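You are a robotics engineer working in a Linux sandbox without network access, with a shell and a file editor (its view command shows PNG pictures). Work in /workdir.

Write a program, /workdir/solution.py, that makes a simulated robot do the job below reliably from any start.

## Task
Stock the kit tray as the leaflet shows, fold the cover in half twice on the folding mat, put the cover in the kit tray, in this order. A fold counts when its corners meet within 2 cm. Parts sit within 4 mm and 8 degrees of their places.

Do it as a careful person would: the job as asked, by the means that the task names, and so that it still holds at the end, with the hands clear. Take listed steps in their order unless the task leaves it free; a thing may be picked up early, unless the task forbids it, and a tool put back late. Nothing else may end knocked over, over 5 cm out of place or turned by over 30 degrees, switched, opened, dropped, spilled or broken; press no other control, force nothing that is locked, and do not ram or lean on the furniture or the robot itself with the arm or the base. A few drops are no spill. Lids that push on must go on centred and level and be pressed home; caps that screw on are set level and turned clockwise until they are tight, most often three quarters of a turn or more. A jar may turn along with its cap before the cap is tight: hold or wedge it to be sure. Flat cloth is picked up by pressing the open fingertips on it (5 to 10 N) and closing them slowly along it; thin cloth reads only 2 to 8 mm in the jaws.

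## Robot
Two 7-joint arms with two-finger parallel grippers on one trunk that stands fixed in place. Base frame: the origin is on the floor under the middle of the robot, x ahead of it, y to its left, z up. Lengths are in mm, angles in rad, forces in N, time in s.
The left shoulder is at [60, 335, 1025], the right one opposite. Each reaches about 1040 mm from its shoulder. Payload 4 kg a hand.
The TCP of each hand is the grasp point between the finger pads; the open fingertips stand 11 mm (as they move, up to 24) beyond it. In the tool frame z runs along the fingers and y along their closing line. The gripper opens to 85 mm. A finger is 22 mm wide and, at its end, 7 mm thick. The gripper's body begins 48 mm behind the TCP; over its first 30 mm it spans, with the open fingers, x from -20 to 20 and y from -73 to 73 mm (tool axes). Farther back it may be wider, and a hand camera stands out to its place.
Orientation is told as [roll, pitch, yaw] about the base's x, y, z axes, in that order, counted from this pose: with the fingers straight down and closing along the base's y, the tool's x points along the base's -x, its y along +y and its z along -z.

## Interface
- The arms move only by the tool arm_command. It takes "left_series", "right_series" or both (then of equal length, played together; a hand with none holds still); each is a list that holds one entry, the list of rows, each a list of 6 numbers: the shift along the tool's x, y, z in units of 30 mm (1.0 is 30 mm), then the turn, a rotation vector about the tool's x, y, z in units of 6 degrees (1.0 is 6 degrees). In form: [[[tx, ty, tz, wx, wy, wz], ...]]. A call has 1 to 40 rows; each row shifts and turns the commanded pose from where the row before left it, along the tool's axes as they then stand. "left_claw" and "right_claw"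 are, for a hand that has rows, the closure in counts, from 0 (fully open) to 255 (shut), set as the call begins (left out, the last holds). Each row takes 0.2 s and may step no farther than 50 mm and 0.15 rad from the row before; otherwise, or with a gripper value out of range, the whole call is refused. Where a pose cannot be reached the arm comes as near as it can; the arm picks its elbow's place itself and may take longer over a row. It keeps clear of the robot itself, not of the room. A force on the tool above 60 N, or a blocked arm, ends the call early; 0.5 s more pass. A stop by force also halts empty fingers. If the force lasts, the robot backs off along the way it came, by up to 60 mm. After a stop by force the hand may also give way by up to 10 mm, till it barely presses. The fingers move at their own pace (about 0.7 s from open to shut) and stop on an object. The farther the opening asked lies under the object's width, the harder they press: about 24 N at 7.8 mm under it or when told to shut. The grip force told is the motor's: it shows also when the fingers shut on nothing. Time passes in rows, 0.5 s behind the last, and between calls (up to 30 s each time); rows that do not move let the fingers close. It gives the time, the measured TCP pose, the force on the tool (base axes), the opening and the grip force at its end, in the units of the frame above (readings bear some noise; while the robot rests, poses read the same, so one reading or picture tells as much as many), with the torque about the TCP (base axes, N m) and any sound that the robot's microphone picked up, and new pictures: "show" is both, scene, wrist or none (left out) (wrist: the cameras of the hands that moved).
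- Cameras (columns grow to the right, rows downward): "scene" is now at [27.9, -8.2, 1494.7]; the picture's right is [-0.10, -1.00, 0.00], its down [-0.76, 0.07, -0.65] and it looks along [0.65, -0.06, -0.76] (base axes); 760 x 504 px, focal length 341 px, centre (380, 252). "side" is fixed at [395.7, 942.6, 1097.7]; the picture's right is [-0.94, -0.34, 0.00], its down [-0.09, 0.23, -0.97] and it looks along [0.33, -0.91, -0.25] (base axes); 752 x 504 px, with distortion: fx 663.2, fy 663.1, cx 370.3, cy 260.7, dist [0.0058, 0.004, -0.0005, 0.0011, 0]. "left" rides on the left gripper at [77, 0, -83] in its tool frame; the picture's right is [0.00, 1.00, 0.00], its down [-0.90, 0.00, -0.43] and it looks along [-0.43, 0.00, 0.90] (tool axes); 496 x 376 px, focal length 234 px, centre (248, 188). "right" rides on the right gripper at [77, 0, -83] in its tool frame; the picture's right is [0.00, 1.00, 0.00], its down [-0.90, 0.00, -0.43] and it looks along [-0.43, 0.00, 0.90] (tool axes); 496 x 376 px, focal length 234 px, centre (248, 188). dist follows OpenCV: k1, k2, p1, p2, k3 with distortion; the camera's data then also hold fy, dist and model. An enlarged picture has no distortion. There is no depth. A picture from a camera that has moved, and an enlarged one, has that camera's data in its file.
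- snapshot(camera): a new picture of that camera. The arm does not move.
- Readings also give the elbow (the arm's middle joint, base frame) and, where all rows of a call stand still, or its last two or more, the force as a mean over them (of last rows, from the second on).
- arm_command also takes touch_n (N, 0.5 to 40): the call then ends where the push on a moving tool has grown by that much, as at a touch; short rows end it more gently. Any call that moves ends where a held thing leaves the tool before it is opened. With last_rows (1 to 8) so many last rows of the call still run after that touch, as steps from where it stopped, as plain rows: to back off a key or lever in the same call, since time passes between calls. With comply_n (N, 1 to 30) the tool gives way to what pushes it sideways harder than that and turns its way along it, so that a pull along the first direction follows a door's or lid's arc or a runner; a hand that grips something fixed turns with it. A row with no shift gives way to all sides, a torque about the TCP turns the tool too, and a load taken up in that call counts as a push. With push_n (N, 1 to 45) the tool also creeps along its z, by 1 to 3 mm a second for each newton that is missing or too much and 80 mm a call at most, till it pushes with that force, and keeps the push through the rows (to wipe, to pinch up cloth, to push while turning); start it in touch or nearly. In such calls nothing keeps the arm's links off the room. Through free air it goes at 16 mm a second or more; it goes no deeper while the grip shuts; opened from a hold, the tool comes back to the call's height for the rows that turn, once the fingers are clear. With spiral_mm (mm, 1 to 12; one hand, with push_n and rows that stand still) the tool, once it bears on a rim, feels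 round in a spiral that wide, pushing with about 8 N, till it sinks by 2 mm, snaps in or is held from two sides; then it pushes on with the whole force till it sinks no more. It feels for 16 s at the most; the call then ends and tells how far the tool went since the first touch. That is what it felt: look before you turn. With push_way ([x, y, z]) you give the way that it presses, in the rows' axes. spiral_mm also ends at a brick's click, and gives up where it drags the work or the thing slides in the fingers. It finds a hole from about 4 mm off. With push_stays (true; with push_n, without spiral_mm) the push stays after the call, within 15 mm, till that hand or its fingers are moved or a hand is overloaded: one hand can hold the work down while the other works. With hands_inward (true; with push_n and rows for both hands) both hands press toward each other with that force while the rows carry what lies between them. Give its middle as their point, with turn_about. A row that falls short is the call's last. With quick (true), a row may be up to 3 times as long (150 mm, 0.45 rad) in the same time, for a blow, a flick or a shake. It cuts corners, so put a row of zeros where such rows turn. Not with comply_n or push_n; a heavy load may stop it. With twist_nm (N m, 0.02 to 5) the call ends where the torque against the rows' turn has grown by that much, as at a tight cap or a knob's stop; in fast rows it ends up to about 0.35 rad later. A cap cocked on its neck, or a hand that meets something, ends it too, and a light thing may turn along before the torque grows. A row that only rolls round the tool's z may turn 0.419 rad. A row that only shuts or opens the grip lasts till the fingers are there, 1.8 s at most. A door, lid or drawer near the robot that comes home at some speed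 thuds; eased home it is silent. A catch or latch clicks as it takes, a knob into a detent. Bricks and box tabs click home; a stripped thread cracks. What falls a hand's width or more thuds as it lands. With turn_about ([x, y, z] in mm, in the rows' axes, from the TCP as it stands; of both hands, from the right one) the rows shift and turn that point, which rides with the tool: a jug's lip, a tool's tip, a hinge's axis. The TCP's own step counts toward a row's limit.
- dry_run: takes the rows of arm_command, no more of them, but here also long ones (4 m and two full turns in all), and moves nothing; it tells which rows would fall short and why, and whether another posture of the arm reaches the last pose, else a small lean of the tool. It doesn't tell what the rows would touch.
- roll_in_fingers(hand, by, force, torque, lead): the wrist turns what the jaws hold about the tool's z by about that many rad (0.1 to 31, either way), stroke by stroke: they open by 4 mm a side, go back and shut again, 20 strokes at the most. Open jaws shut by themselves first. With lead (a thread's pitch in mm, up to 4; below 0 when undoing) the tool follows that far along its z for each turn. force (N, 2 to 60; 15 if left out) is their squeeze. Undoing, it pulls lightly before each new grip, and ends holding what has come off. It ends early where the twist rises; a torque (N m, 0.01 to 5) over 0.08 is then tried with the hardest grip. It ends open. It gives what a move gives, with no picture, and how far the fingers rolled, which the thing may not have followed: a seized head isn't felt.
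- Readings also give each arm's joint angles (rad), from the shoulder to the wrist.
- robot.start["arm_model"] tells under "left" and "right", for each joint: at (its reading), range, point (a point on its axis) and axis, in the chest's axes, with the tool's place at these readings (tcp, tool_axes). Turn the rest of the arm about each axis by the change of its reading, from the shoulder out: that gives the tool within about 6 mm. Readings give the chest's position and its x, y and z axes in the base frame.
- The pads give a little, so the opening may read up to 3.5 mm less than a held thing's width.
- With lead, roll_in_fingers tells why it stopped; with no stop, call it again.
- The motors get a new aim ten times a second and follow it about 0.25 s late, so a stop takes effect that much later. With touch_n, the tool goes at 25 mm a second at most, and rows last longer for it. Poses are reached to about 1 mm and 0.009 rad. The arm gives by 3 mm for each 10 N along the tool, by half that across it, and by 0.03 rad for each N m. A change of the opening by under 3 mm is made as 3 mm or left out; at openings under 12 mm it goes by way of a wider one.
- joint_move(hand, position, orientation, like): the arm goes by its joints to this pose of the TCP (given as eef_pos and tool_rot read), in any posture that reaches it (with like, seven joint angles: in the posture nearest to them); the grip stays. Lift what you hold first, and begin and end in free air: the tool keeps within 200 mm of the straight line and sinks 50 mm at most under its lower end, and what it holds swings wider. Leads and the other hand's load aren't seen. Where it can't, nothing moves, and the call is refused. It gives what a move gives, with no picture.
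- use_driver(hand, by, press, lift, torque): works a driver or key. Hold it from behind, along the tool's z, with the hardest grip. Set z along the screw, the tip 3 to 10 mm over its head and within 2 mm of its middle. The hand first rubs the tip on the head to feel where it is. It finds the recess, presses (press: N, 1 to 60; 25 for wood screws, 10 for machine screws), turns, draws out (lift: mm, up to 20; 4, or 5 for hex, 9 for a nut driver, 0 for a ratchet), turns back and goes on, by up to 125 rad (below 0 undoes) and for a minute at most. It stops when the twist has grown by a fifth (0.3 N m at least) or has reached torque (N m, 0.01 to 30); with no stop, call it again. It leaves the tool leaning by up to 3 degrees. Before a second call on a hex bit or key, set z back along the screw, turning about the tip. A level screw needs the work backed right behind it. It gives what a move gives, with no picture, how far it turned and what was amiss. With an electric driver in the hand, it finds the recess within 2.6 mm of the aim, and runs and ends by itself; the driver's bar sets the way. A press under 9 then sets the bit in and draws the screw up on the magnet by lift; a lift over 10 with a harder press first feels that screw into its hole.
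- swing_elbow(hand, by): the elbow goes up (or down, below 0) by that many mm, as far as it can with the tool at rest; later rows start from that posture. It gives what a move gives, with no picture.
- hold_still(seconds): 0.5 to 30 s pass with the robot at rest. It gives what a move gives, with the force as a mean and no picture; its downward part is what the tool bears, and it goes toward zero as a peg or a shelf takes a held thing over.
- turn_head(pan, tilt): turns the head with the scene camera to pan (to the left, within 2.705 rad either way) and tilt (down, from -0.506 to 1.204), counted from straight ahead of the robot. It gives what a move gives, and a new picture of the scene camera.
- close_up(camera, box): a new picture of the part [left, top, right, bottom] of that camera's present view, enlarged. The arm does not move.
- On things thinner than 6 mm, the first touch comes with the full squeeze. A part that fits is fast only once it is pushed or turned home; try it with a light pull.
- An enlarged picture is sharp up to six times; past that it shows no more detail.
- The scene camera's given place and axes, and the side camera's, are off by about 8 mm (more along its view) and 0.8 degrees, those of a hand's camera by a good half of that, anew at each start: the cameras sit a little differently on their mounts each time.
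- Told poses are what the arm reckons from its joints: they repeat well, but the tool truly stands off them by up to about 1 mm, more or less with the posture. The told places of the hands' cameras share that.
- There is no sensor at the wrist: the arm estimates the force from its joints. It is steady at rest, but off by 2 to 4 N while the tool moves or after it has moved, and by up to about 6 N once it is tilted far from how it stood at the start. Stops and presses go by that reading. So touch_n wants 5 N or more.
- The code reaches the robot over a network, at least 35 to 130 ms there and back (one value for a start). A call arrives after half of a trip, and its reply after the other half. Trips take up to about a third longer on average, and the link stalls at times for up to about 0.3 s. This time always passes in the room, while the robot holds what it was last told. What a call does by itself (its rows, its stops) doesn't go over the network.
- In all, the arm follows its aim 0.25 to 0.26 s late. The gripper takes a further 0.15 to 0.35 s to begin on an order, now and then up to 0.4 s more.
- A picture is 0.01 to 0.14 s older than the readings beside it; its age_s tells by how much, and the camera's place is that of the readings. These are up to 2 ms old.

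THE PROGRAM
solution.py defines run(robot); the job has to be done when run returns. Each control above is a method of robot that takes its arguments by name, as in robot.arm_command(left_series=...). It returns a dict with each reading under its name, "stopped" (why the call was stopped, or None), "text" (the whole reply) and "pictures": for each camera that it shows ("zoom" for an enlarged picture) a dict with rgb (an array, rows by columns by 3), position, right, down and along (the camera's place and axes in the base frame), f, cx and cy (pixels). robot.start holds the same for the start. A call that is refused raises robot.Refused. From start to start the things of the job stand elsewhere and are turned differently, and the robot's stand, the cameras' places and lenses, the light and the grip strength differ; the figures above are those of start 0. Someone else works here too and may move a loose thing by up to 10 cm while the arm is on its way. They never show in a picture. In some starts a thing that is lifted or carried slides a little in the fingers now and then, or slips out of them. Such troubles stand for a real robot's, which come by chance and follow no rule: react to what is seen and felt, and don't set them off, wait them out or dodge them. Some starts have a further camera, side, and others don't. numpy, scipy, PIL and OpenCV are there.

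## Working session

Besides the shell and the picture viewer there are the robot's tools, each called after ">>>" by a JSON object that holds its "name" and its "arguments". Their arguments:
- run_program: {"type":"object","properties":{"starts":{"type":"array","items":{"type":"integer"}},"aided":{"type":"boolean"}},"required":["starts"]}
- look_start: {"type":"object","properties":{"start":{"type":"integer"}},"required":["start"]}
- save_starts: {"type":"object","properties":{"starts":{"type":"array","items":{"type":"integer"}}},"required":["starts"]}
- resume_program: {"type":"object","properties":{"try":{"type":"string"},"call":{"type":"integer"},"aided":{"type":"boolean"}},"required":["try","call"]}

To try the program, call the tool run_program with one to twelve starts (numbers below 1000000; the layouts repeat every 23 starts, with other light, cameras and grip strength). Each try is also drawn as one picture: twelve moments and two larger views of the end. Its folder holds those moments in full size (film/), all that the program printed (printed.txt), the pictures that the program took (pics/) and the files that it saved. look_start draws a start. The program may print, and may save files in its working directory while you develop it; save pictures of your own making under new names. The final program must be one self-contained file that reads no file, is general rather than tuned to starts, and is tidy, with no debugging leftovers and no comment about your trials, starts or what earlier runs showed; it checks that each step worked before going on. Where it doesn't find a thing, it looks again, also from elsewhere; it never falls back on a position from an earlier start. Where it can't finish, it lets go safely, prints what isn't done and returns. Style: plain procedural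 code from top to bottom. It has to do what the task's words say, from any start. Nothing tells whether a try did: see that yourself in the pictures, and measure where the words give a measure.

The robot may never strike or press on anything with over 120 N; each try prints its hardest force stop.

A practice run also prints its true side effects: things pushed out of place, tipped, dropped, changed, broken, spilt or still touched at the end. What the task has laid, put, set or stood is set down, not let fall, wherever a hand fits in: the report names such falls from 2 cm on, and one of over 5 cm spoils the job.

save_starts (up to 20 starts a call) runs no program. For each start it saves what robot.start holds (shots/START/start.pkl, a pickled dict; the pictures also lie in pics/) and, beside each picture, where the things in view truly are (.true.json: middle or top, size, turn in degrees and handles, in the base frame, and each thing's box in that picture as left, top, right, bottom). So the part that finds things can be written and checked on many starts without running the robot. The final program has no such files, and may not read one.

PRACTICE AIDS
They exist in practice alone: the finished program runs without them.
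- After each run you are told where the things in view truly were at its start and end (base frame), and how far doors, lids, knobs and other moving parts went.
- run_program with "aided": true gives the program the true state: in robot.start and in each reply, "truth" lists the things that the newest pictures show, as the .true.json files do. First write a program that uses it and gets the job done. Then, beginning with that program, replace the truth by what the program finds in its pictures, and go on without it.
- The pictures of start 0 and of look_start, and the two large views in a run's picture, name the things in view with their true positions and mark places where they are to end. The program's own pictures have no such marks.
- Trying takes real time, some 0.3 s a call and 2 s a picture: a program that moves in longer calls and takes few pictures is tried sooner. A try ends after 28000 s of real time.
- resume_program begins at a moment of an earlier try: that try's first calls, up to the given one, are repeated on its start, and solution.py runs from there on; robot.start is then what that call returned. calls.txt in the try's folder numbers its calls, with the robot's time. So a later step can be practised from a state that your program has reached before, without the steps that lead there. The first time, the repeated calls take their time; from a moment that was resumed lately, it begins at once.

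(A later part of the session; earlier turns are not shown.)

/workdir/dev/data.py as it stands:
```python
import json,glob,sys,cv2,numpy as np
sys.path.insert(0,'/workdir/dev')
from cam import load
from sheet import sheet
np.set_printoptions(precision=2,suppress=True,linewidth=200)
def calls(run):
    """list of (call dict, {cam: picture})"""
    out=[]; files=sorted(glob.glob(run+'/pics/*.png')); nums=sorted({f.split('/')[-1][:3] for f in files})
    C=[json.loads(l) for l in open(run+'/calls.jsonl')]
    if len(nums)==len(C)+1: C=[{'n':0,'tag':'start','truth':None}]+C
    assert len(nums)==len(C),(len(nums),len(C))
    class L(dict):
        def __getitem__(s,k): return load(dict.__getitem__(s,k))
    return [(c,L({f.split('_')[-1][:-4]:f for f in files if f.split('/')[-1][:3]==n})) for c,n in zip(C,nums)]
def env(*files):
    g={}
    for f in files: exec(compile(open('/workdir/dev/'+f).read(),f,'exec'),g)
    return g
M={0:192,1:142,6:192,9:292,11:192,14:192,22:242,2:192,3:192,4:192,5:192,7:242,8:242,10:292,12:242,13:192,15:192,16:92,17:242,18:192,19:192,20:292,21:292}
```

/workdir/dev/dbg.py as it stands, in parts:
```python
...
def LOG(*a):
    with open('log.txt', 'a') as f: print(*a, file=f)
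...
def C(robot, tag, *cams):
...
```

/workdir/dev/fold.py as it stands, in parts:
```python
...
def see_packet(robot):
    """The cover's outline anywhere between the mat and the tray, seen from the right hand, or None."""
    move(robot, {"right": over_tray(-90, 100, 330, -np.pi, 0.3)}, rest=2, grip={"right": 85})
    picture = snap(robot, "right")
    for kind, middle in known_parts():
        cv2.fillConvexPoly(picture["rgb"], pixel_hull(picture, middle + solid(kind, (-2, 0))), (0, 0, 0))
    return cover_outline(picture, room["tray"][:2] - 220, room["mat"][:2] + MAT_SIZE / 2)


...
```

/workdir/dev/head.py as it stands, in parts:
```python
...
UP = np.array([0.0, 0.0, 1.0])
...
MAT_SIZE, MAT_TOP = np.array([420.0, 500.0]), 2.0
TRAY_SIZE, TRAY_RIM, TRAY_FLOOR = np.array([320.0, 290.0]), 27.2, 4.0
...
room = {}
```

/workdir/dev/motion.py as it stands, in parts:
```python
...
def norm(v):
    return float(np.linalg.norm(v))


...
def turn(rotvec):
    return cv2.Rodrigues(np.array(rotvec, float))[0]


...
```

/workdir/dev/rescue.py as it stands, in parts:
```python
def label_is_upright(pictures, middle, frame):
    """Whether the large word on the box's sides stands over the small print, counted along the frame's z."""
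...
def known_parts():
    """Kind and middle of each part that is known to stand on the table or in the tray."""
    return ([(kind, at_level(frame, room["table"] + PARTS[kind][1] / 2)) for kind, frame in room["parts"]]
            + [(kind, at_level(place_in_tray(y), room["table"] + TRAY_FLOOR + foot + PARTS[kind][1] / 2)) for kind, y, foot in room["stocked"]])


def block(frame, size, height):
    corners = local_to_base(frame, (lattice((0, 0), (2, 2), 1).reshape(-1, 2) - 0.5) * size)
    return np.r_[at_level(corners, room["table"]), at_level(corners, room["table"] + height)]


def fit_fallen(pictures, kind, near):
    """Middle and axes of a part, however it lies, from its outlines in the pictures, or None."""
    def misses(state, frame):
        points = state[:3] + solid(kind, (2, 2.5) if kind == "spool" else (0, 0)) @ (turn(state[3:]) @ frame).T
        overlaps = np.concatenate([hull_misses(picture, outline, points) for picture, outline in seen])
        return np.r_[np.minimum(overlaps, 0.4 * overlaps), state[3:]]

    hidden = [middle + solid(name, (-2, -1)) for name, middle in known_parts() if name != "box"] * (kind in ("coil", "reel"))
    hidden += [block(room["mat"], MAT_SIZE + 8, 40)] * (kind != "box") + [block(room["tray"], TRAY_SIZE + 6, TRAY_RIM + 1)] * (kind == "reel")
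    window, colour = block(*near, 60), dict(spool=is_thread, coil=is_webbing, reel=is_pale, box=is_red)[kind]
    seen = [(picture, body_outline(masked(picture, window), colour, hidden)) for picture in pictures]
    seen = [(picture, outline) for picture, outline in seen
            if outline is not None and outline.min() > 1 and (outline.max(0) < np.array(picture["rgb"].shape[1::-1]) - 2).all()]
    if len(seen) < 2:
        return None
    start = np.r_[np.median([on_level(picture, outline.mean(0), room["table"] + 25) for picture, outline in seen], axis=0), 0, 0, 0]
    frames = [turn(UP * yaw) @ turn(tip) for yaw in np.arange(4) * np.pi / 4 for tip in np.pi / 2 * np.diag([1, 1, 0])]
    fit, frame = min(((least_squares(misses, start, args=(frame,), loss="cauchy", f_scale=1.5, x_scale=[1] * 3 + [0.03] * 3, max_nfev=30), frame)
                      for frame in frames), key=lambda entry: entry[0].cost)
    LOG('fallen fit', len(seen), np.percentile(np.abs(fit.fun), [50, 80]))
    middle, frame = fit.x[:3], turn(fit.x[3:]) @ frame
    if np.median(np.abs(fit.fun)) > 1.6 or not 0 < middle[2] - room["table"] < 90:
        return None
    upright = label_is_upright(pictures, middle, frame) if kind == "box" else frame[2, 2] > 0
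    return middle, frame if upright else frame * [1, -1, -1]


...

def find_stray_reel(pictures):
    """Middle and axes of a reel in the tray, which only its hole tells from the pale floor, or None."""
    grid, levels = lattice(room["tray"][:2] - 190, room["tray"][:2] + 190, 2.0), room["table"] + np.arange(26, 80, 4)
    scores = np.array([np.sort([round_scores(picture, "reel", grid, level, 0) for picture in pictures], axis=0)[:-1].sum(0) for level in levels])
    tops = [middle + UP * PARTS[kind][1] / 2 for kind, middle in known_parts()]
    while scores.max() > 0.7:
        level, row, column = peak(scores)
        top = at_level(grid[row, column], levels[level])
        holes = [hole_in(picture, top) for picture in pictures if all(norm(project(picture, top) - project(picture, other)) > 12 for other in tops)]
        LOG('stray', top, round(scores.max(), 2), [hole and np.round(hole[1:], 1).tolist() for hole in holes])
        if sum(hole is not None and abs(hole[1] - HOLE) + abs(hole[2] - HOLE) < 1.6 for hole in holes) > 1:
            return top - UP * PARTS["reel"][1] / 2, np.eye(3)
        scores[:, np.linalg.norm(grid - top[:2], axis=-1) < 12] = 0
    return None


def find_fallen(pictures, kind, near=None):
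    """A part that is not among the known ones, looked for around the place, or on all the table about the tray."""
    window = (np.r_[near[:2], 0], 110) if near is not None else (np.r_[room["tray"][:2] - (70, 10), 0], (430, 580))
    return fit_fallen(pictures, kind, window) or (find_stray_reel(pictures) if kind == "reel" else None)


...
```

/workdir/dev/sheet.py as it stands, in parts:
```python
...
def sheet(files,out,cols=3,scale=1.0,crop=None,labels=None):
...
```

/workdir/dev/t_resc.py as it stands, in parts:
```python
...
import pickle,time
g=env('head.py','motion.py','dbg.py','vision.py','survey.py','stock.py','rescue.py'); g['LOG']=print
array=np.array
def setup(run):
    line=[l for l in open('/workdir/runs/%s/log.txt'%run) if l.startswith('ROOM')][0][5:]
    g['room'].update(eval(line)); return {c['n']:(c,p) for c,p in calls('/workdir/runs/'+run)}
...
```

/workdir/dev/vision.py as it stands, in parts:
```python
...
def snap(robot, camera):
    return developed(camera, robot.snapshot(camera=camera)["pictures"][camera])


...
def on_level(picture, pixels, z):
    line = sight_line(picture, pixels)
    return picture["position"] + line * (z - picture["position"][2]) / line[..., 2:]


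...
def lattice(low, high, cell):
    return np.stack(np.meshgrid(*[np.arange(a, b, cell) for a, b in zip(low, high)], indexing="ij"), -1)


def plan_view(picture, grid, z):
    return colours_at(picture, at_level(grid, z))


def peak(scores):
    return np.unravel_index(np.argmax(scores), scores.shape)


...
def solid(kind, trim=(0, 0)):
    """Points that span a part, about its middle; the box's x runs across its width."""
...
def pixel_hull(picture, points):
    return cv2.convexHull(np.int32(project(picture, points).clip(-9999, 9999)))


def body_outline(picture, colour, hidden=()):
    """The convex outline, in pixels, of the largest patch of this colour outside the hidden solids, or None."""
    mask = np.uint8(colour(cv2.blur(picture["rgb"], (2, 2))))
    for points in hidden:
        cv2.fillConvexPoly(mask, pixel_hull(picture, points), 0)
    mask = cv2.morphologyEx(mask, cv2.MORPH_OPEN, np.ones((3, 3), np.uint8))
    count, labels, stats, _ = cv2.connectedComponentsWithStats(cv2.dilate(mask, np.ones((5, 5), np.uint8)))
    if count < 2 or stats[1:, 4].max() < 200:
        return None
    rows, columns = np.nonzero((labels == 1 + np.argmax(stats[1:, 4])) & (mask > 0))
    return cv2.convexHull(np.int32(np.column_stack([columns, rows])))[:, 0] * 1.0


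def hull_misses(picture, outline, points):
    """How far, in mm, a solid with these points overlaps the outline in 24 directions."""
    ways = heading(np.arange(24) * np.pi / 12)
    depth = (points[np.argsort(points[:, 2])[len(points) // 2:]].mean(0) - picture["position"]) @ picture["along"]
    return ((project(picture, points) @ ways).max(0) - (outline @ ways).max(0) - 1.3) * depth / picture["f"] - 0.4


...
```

```bash
cd /workdir/dev; cat t_resc.py | head -30; python - <<'EOF'
s=open('rescue.py').read()
a=s.index('def fit_fallen'); b=s.index('def find_stray_reel')
s=s[:a]+'''def blacked(picture, solids):
    """The picture with the solids that these sets of points span painted black."""
    rgb = picture["rgb"].copy()
    for points in solids:
        cv2.fillConvexPoly(rgb, pixel_hull(picture, points), (0, 0, 0))
    return dict(picture, rgb=rgb)


def showing_only(picture, kind):
    """The picture without the things that have the colour of this kind of part, but are known to be something else."""
    hidden = [middle + solid(name, (-2, -1)) for name, middle in known_parts() if name != "box"] * (kind in ("coil", "reel"))
    hidden += [block(room["mat"], MAT_SIZE + 8, 40)] * (kind != "box") + [block(room["tray"], TRAY_SIZE + 6, TRAY_RIM + 1)] * (kind == "reel")
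    ground = on_level(picture, lattice((0, 0), picture["rgb"].shape[:2], 1)[..., ::-1], room["table"])
    on_table = (ground[..., 0] > room["mat"][0] - MAT_SIZE[0] / 2 - 12) & (ground[..., 1] > room["wall"] + 7)
    return blacked(dict(picture, rgb=picture["rgb"] * (on_table | (kind == "box"))[..., None]), hidden)


def fit_fallen(pictures, kind, near):
    """Middle and axes of a part, however it lies, from its outlines in the pictures, or None."""
    def misses(state, frame):
        points = state[:3] + solid(kind, (2, 2.5) if kind == "spool" else (0, 0)) @ (turn(state[3:]) @ frame).T
        overlaps = np.concatenate([hull_misses(picture, outline, points) for picture, outline in seen])
        return np.r_[np.minimum(overlaps, 0.4 * overlaps), state[3:]]

    colour, pictures = dict(spool=is_thread, coil=is_webbing, reel=is_pale, box=is_red)[kind], [showing_only(picture, kind) for picture in pictures]
    if near is None:
        grid = lattice((room["tray"][0] - 290, room["wall"]), room["tray"][:2] + (150, 290), 3.0)
        votes = sum(colour(plan_view(picture, grid, room["table"] + 25)) for picture in pictures)
        near = grid[peak(cv2.GaussianBlur(np.float32(votes) ** 2, (0, 0), 3))]
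    seen = [(picture, body_outline(picture, colour, block(np.r_[near[:2], 0], 110, 60))) for picture in pictures]
    seen = [(picture, outline) for picture, outline in seen
            if outline is not None and outline.min() > 1 and (outline.max(0) < np.array(picture["rgb"].shape[1::-1]) - 2).all()]
    if len(seen) < 2:
        return None
    start = np.r_[np.median([on_level(picture, outline.mean(0), room["table"] + 25) for picture, outline in seen], axis=0), 0, 0, 0]
    frames = [turn(UP * yaw) @ turn(tip) for yaw in np.arange(4) * np.pi / 4 for tip in np.pi / 2 * np.diag([1, 1, 0])]
    fit, frame = min(((least_squares(misses, start, args=(frame,), loss="cauchy", f_scale=1.5, x_scale=[1] * 3 + [0.03] * 3, max_nfev=30), frame)
                      for frame in frames), key=lambda entry: entry[0].cost)
    LOG('fallen fit', len(seen), np.percentile(np.abs(fit.fun), [50, 80]))
    middle, frame = fit.x[:3], turn(fit.x[3:]) @ frame
    if np.median(np.abs(fit.fun)) > 1.6 or not 0 < middle[2] - room["table"] < 90:
        return None
    upright = label_is_upright(pictures, middle, frame) if kind == "box" else frame[2, 2] > 0
    return middle, frame if upright else frame * [1, -1, -1]


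'''+s[b:]
s=s.replace('''    window = (np.r_[near[:2], 0], 110) if near is not None else (np.r_[room["tray"][:2] - (70, 10), 0], (430, 580))
    return fit_fallen(pictures, kind, window) or''','''    return fit_fallen(pictures, kind, near) or''')
open('rescue.py','w').write(s)
s=open('vision.py').read()
s=s.replace('''def body_outline(picture, colour, hidden=()):
    """The convex outline, in pixels, of the largest patch of this colour outside the hidden solids, or None."""
    mask = np.uint8(colour(cv2.blur(picture["rgb"], (2, 2))))
    for points in hidden:
        cv2.fillConvexPoly(mask, pixel_hull(picture, points), 0)
''','''def body_outline(picture, colour, window=None):
    """The convex outline, in pixels, of the largest patch of this colour within the solid that the window spans, or None."""
    mask = np.uint8(colour(cv2.blur(picture["rgb"], (2, 2))))
    if window is not None:
        mask &= cv2.fillConvexPoly(np.zeros_like(mask), pixel_hull(picture, window), 1)
''')
open('vision.py','w').write(s)
s=open('fold.py').read()
s=s.replace('''    picture = snap(robot, "right")
    for kind, middle in known_parts():
        cv2.fillConvexPoly(picture["rgb"], pixel_hull(picture, middle + solid(kind, (-2, 0))), (0, 0, 0))
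''','''    picture = blacked(snap(robot, "right"), [middle + solid(kind, (-2, 0)) for kind, middle in known_parts()])
''')
open('fold.py','w').write(s)
EOF
cat > t_resc4.py <<'EOF'
from t_resc import *
import re
g['LOG']=lambda *a:None
F=[];Ls=[]
for run in sorted(sum((glob.glob('/workdir/runs/'+p+'*') for p in sys.argv[1:]),[])):
    run=run.split('/')[-1]; C=setup(run); ns=sorted(n for n in C if 'right' in C[n][1] and C[n][0].get('now') and C[n][0]['tag'] and C[n][0]['tag'].split()[0] in g['PARTS']); seen=set()
    for n in ns:
        q=[n,n+2,n+4,n+6]
        if not all(k in ns for k in q): continue
        z=[C[k][0]['now']['right_eef_pos'][2] for k in q]
        if np.ptp(z)>8 or z[0]<895: continue
        near=z[0]<930; tag=C[n][0]['tag'].split(); kind=tag[0]; step=[i for i,s in enumerate(g['KIT']) if s==(kind,float(tag[1]),float(tag[2]))][0]
        T={tuple(t['centre']):t for k in q for t in C[k][0]['truth'] if t['name'].split()[-1] in g['PARTS']}
        tray=[t for k in q for t in C[k][0]['truth'] if 'tray' in t['name']]
        if tray: g['room']['tray']=np.r_[tray[0]['centre'][:2],np.radians(g['wrap'](tray[0].get('yaw',0)-90,90))*1.0]
        g['room']['stocked']=g['KIT'][:step]; tray=g['room']['tray']
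        loose=[t for t in T.values() if t['tilt']<5 and g['outside'](tray,g['TRAY_SIZE'],np.array(t['centre']))>8]
        g['room']['parts']=[(t['name'].split()[-1],np.r_[t['centre'][:2],0]) for t in loose]
        odd=[t for t in T.values() if t['name'].endswith(kind) and t not in loose and all(np.linalg.norm(m-t['centre'])>9 for _,m in g['known_parts']())]
        if not odd: continue
        t=odd[0]; key=(near,round(z[0]/20),tuple(np.int32(t['centre'])//4))
        if key in seen: continue
        seen.add(key)
        V=[g['developed']('right',C[k][1]['right']) for k in q]
        f=g['find_fallen'](V,kind,np.array(t['centre']) if near else None)
        err='-' if f is None else '%.0f/%+.0f'%(np.linalg.norm(f[0]-t['centre']),np.degrees(np.arccos(abs(f[1][2,2])))-min(t['tilt'],180-t['tilt']))
        print(run[:3],run[9:],n,kind,'near' if near else 'wide',np.int32(g['base_to_local'](tray,np.array(t['centre']))),t['centre'][2]-740,'tilt',t['tilt'],'->',err)
        if f is None or np.linalg.norm(f[0]-t['centre'])>8:
            v=V[1]; im=np.ascontiguousarray(np.uint8(v['rgb'].clip(0,255))[...,::-1]); c=g['project'](v,np.array(t['centre']))
            F.append(cv2.resize(cv2.getRectSubPix(im,(120,120),tuple(map(float,c))),(200,200))); Ls.append('%s %d %s'%(run[9:],n,err))
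if F: sheet(F,'/tmp/a.png',8,1.0,labels=Ls)
EOF
python t_resc4.py 050_start90 047 045
```

```text
from data import *
import pickle,time
g=env('head.py','motion.py','dbg.py','vision.py','survey.py','stock.py','rescue.py'); g['LOG']=print
array=np.array
def setup(run):
    line=[l for l in open('/workdir/runs/%s/log.txt'%run) if l.startswith('ROOM')][0][5:]
    g['room'].update(eval(line)); return {c['n']:(c,p) for c,p in calls('/workdir/runs/'+run)}
if __name__=='__main__':
  for run,ns,kind in (('036_start44',(32,34,36,38),'spool'),('036_start35',(120,122,124,126),'box')):
    C=setup(run); V=[g['developed']('right',C[n][1]['right']) for n in ns]
    g['room']['parts']=g['find_parts'](V); g['room']['stocked']=g['KIT'][:5] if kind=='box' else []
    t=time.time(); f=g['find_fallen'](V,kind); print(f[0],f[1].T,time.time()-t,[k for k,_ in g['room']['parts']])
    t=time.time(); g['plan_rescue'](kind,*f); print(time.time()-t)
    for k in ('coil','reel'): t=time.time(); print(k,g['find_fallen'](V,k),time.time()-t)Traceback (most recent call last):
  File "/workdir/dev/t_resc4.py", line 15, in <module>
    if tray: g['room']['tray']=np.r_[tray[0]['centre'][:2],np.radians(g['wrap'](tray[0].get('yaw',0)-90,90))*1.0]
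                                     ~~~~~~~^^^^^^^^^^
KeyError: 'centre'
```

```bash
cd /workdir/dev; python - <<'EOF'
import json
for l in open('/workdir/runs/047_start66/calls.jsonl'):
    c=json.loads(l)
    for t in c['truth'] or []:
        if 'tray' in t['name'] and c['n']>100: print(t); raise SystemExit
EOF
grep "^tray" ../runs/047_start66/log.txt | tail -2
```

```text
{'name': 'kit tray', 'top': [815.0, -254.0, 744.0], 'size': [282.0, 232.0], 'yaw': -88.0}
tray [ 759.88 -286.81    0.17] [ 759.64 -287.11    0.17]
tray [ 759.64 -287.11    0.17] [ 759.69 -286.96    0.17]
```

```bash
cd /workdir/dev; python - <<'EOF'
s=open('t_resc4.py').read()
s=s.replace("""        if tray: g['room']['tray']=np.r_[tray[0]['centre'][:2],np.radians(g['wrap'](tray[0].get('yaw',0)-90,90))*1.0]""","""        if tray: a=np.radians(tray[-1]['yaw']%180-90); g['room']['tray']=np.r_[np.array(tray[-1]['top'][:2])-40*g['heading'](a),a]""")
open('t_resc4.py','w').write(s)
EOF
time python t_resc4.py 050_start90 047 045
```

```text
Traceback (most recent call last):
  File "/workdir/dev/t_resc4.py", line 15, in <module>
    if tray: a=np.radians(tray[-1]['yaw']%180-90); g['room']['tray']=np.r_[np.array(tray[-1]['top'][:2])-40*g['heading'](a),a]
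                                                                                    ~~~~~~~~^^^^^^^
KeyError: 'top'

real	0m0.411s
user	0m0.565s
sys	0m0.043s
```

```bash
cd /workdir/dev; sed -i "s/if 'tray' in t\['name'\]\]/if t['name']=='kit tray' and 'top' in t]/" t_resc4.py; time python t_resc4.py 050_start90 047 045
```

```text
045 48 33 spool wide [-201  139] 18.0 tilt 90 -> 1/-1
045 48 41 spool near [-201  139] 18.0 tilt 90 -> 4/-1
045 48 56 spool wide [-67 223] 33.0 tilt 180 -> 22/+27
045 48 106 coil wide [-118   35] 16.0 tilt 0 -> 8/+40
045 48 129 coil wide [-114   73] 51.0 tilt 79 -> 47/-41
045 48 137 coil near [-114   73] 51.0 tilt 79 -> -
045 48 145 coil wide [-114   73] 51.0 tilt 79 -> 45/-39
045 48 166 coil wide [-95  75] 47.0 tilt 67 -> -
045 48 174 coil near [-95  75] 47.0 tilt 67 -> -
045 48 190 coil wide [-91  81] 46.0 tilt 71 -> 2/-8
045 48 228 coil near [-91  82] 46.0 tilt 71 -> -
045 48 289 coil wide [-90  83] 46.0 tilt 71 -> 58/-52
045 48 297 coil near [-90  83] 46.0 tilt 71 -> 1/-7
045 48 305 coil wide [-90  83] 46.0 tilt 71 -> 57/-60
045 48 461 coil wide [-96  79] 43.0 tilt 70 -> 50/-29
045 48 469 coil near [-96  79] 43.0 tilt 70 -> -
045 49 33 spool wide [-104   56] 34.0 tilt 67 -> 3/+4
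045 49 41 spool near [-104   56] 34.0 tilt 67 -> 8/-14
045 49 99 coil wide [-197  -37] 25.0 tilt 90 -> 2/-4
045 49 129 coil wide [-118   35] 16.0 tilt 0 -> 109/+87
045 49 137 coil near [-118   35] 16.0 tilt 0 -> 11/+33
045 49 151 coil wide [-222   -6] 25.0 tilt 90 -> -
045 49 171 coil wide [-222   -6] 25.0 tilt 90 -> -
045 49 219 coil near [-222   -6] 25.0 tilt 90 -> -
045 50 34 spool wide [-139   44] 35.0 tilt 64 -> 10/-16
045 50 42 spool near [-139   44] 35.0 tilt 64 -> 3/+2
045 50 57 spool wide [-221   49] 18.0 tilt 90 -> 3/-3
045 50 65 spool near [-221   49] 18.0 tilt 90 -> 2/-4
045 50 130 coil wide [-117   36] 16.0 tilt 0 -> 8/+13
045 50 138 coil near [-117   36] 16.0 tilt 0 -> 11/+32
045 50 216 coil wide [-117   37] 16.0 tilt 0 -> 6/+11
045 50 239 coil wide [-128   76] 29.0 tilt 90 -> 41/-72
045 50 247 coil near [-128   76] 29.0 tilt 90 -> -
045 50 262 coil wide [-226   40] 25.0 tilt 90 -> 2/-9
045 50 272 coil wide [-226   40] 25.0 tilt 90 -> 3/-6
045 50 280 coil near [-226   40] 25.0 tilt 90 -> 1/-9
045 50 294 coil wide [-210   40] 25.0 tilt 90 -> -
045 50 302 coil near [-210   40] 25.0 tilt 90 -> -
045 50 330 coil wide [-210   40] 25.0 tilt 90 -> -
045 50 350 coil wide [-210   40] 25.0 tilt 90 -> -
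045 53 34 spool wide [-127   63] 32.0 tilt 71 -> 9/-17
045 53 42 spool near [-127   63] 32.0 tilt 71 -> 2/+4
045 53 57 spool wide [-224  -11] 18.0 tilt 90 -> 4/-12
045 53 65 spool near [-224  -11] 18.0 tilt 90 -> 2/-1
045 53 123 coil wide [-130   63] 28.0 tilt 32 -> 1/-14
045 53 131 coil near [-130   63] 28.0 tilt 32 -> 9/+13
045 53 176 coil wide [-117   35] 16.0 tilt 0 -> 7/+8
045 53 184 coil near [-117   35] 16.0 tilt 0 -> 11/+30
045 53 192 coil wide [-117   35] 16.0 tilt 0 -> 9/+40
045 53 242 coil wide [-119   35] 16.0 tilt 0 -> 9/+38
045 53 273 coil wide [-117   34] 16.0 tilt 0 -> 7/+10
045 53 281 coil near [-117   34] 16.0 tilt 0 -> 12/+32
045 53 326 coil wide [-118   36] 16.0 tilt 0 -> 9/+40
045 53 334 coil near [-118   36] 16.0 tilt 0 -> 11/+30
045 53 427 coil wide [-117   35] 16.0 tilt 0 -> 8/+16
045 53 458 coil wide [-117   34] 16.0 tilt 0 -> 7/+11
045 53 466 coil near [-117   34] 16.0 tilt 0 -> 12/+31
045 53 512 coil wide [-118   35] 16.0 tilt 0 -> 9/+38
045 55 34 spool wide [-133   63] 32.0 tilt 72 -> 9/-18
045 55 42 spool near [-133   63] 32.0 tilt 72 -> 2/+5
045 55 57 spool wide [-225  139] 18.0 tilt 90 -> 8/-18
045 55 65 spool near [-225  139] 18.0 tilt 90 -> 2/-3
045 55 80 spool wide [-225  138] 33.0 tilt 180 -> 13/+21
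045 55 154 coil wide [-118   35] 16.0 tilt 0 -> 9/+38
045 55 162 coil near [-118   35] 16.0 tilt 0 -> 12/+33
045 55 207 coil wide [-119   35] 16.0 tilt 0 -> 10/+21
045 55 215 coil near [-119   35] 16.0 tilt 0 -> 12/+26
045 55 287 coil wide [-117   34] 16.0 tilt 0 -> 9/+22
045 55 295 coil near [-117   34] 16.0 tilt 0 -> 12/+34
045 55 303 coil wide [-117   34] 16.0 tilt 0 -> 9/+36
045 55 488 coil near [-118   35] 16.0 tilt 0 -> 13/+33
045 56 33 spool wide [-109  246] 18.0 tilt 90 -> 5/-26
045 56 109 coil wide [-118   36] 16.0 tilt 0 -> 8/+39
045 56 117 coil near [-118   36] 16.0 tilt 0 -> 11/+30
045 56 162 coil wide [-117   36] 16.0 tilt 0 -> 9/+37
045 56 170 coil near [-117   36] 16.0 tilt 0 -> 11/+30
045 56 225 coil wide [-139    6] 30.0 tilt 41 -> 2/-17
045 56 233 coil near [-139    6] 30.0 tilt 41 -> 4/+10
045 56 333 coil wide [-117   37] 16.0 tilt 0 -> 8/+33
045 56 387 coil wide [-117   35] 16.0 tilt 0 -> 8/+39
045 56 395 coil near [-117   35] 16.0 tilt 0 -> 10/+30
045 56 441 coil wide [-118   36] 16.0 tilt 0 -> 9/+22
045 56 465 coil near [-118   36] 16.0 tilt 0 -> 10/+29
045 56 520 coil wide [-117   36] 16.0 tilt 0 -> 9/+35
045 56 528 coil near [-117   36] 16.0 tilt 0 -> 11/+30
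045 57 83 coil wide [-117   35] 16.0 tilt 0 -> 9/+41
045 57 91 coil near [-117   35] 16.0 tilt 0 -> 11/+31
045 57 129 coil wide [-107   -5] 29.0 tilt 90 -> 4/-7
045 57 182 coil wide [-108   -9] 29.0 tilt 90 -> 5/-8
045 57 212 coil wide [-117   35] 16.0 tilt 0 -> 11/+22
045 57 404 coil wide [-110  -13] 29.0 tilt 90 -> 4/-9
045 62 33 spool wide [-133   60] 33.0 tilt 71 -> 11/-20
045 62 41 spool near [-133   60] 33.0 tilt 71 -> 3/+6
045 62 56 spool wide [-228   15] 18.0 tilt 90 -> 4/-13
045 62 64 spool near [-228   15] 18.0 tilt 90 -> 1/-0
045 62 79 spool wide [-229   19] 18.0 tilt 90 -> 3/-1
045 62 87 spool near [-229   19] 18.0 tilt 90 -> 1/-1
045 62 148 coil wide [-185  -23] 25.0 tilt 90 -> 1/-7
045 62 178 coil wide [-118   35] 16.0 tilt 0 -> 90/+85
045 62 186 coil near [-118   35] 16.0 tilt 0 -> 11/+25
045 62 225 coil near [-183  -23] 25.0 tilt 90 -> 6/-9
045 62 284 coil wide [-172  -12] 25.0 tilt 90 -> 1/-7
045 62 314 coil wide [-118   35] 16.0 tilt 0 -> 8/+41
045 62 337 coil wide [-172   -8] 25.0 tilt 90 -> 2/-3
047 63 109 coil wide [-121    1] 41.0 tilt 1 -> 10/+65
047 63 117 coil near [-121    1] 41.0 tilt 1 -> 9/+3
047 64 70 coil wide [-130   -2] 29.0 tilt 90 -> 6/-4
047 64 78 coil near [-130   -2] 29.0 tilt 90 -> 6/-6
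047 64 93 coil wide [-222 -106] 12.0 tilt 180 -> 12/+35
047 64 114 coil wide [-221 -108] 12.0 tilt 180 -> 9/+23
047 64 232 coil wide [-186   48] 25.0 tilt 90 -> 7/-18
047 64 240 coil near [-186   48] 25.0 tilt 90 -> 7/-5
047 64 255 coil wide [-227  113] 25.0 tilt 90 -> 7/-8
047 64 263 coil near [-227  113] 25.0 tilt 90 -> 4/-7
047 65 93 coil wide [-182   95] 25.0 tilt 90 -> 2/-9
047 65 101 coil near [-182   95] 25.0 tilt 90 -> 5/-2
047 65 159 reel wide [-109  218] 12.0 tilt 180 -> 2/+0
047 65 314 box wide [-122 -116] 39.0 tilt 79 -> 4/+4
047 65 322 box near [-122 -116] 39.0 tilt 79 -> 3/+3
047 65 338 box wide [-223  -39] 15.0 tilt 90 -> 2/-2
047 65 366 box wide [-223  -39] 15.0 tilt 90 -> 2/-2
047 66 146 reel wide [-41  82] 29.0 tilt 90 -> 128/-90
047 66 156 reel wide [-41  82] 29.0 tilt 90 -> -
047 66 174 reel near [-41  82] 29.0 tilt 90 -> -
047 67 53 coil wide [-204  -22] 25.0 tilt 90 -> 1/-17
047 67 61 coil near [-204  -22] 25.0 tilt 90 -> 5/-1
047 67 76 coil wide [-225  -99] 25.0 tilt 90 -> 2/-11
047 67 84 coil near [-225  -99] 25.0 tilt 90 -> 5/-2
047 67 168 reel wide [-187  -27] 25.0 tilt 90 -> 8/-11
047 67 219 reel wide [-187  -27] 25.0 tilt 90 -> 10/-29
047 67 229 reel wide [-187  -27] 25.0 tilt 90 -> 9/-28
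047 67 237 reel near [-187  -27] 25.0 tilt 90 -> 12/-42
047 67 276 reel wide [-135  -12] 42.0 tilt 43 -> 10/-43
047 67 284 reel near [-135  -12] 42.0 tilt 43 -> -
047 68 33 spool wide [-135   91] 37.0 tilt 0 -> 16/+19
047 68 41 spool near [-135   91] 37.0 tilt 0 -> 27/+8
047 68 120 reel wide [-7 66] 29.0 tilt 90 -> -
047 68 128 reel near [-7 66] 29.0 tilt 90 -> -
047 68 213 reel wide [-7 66] 29.0 tilt 90 -> -
047 68 371 reel wide [-8 50] 29.0 tilt 90 -> -
047 68 381 reel wide [-8 50] 29.0 tilt 90 -> -
047 68 409 reel near [-8 50] 29.0 tilt 90 -> -
047 68 423 reel wide [-7 51] 29.0 tilt 90 -> 165/-90
047 68 431 reel near [-7 51] 29.0 tilt 90 -> 29/-90
047 68 448 reel wide [-9 51] 29.0 tilt 90 -> -
047 68 466 reel near [-9 51] 29.0 tilt 90 -> 185/-90
047 69 76 coil wide [-134  -23] 29.0 tilt 90 -> 3/-1
047 69 84 coil near [-134  -23] 29.0 tilt 90 -> 5/-6
047 69 102 coil wide [-226   -3] 12.0 tilt 180 -> 9/+23
047 70 90 reel wide [-128  -18] 29.0 tilt 90 -> 120/-90
047 70 98 reel near [-128  -18] 29.0 tilt 90 -> 18/-90
047 70 130 reel wide [-126  -21] 29.0 tilt 90 -> -
047 70 161 reel wide [-126  -20] 29.0 tilt 90 -> 120/-90
047 70 169 reel near [-126  -20] 29.0 tilt 90 -> -
047 70 182 reel wide [-125  -19] 29.0 tilt 90 -> 163/-90
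047 70 190 reel near [-125  -19] 29.0 tilt 90 -> -
047 70 276 reel wide [-124  -18] 29.0 tilt 90 -> 101/-90
047 70 385 reel wide [-123  -17] 29.0 tilt 90 -> -
047 70 416 reel wide [-123  -17] 29.0 tilt 90 -> 160/-90
047 70 424 reel near [-123  -17] 29.0 tilt 90 -> -
047 70 495 reel wide [-121  -16] 29.0 tilt 90 -> -
047 85 74 reel wide [-114  -12] 29.0 tilt 90 -> -
047 85 105 reel wide [-113  -12] 29.0 tilt 90 -> -
047 85 167 reel wide [-110  -11] 29.0 tilt 90 -> -
047 85 198 reel wide [-108  -11] 29.0 tilt 90 -> -
050 90 41 spool wide [-140   41] 37.0 tilt 74 -> 10/-18
050 90 49 spool near [-140   41] 37.0 tilt 74 -> 3/+7
050 90 64 spool wide [-218  203] 18.0 tilt 90 -> 6/-18
050 90 72 spool near [-218  203] 18.0 tilt 90 -> 2/-3
050 90 189 reel wide [-195   52] 25.0 tilt 90 -> 10/-29
050 90 199 reel wide [-195   52] 25.0 tilt 90 -> 9/-23
real	2m28.828s
user	2m26.477s
sys	0m1.882s
```

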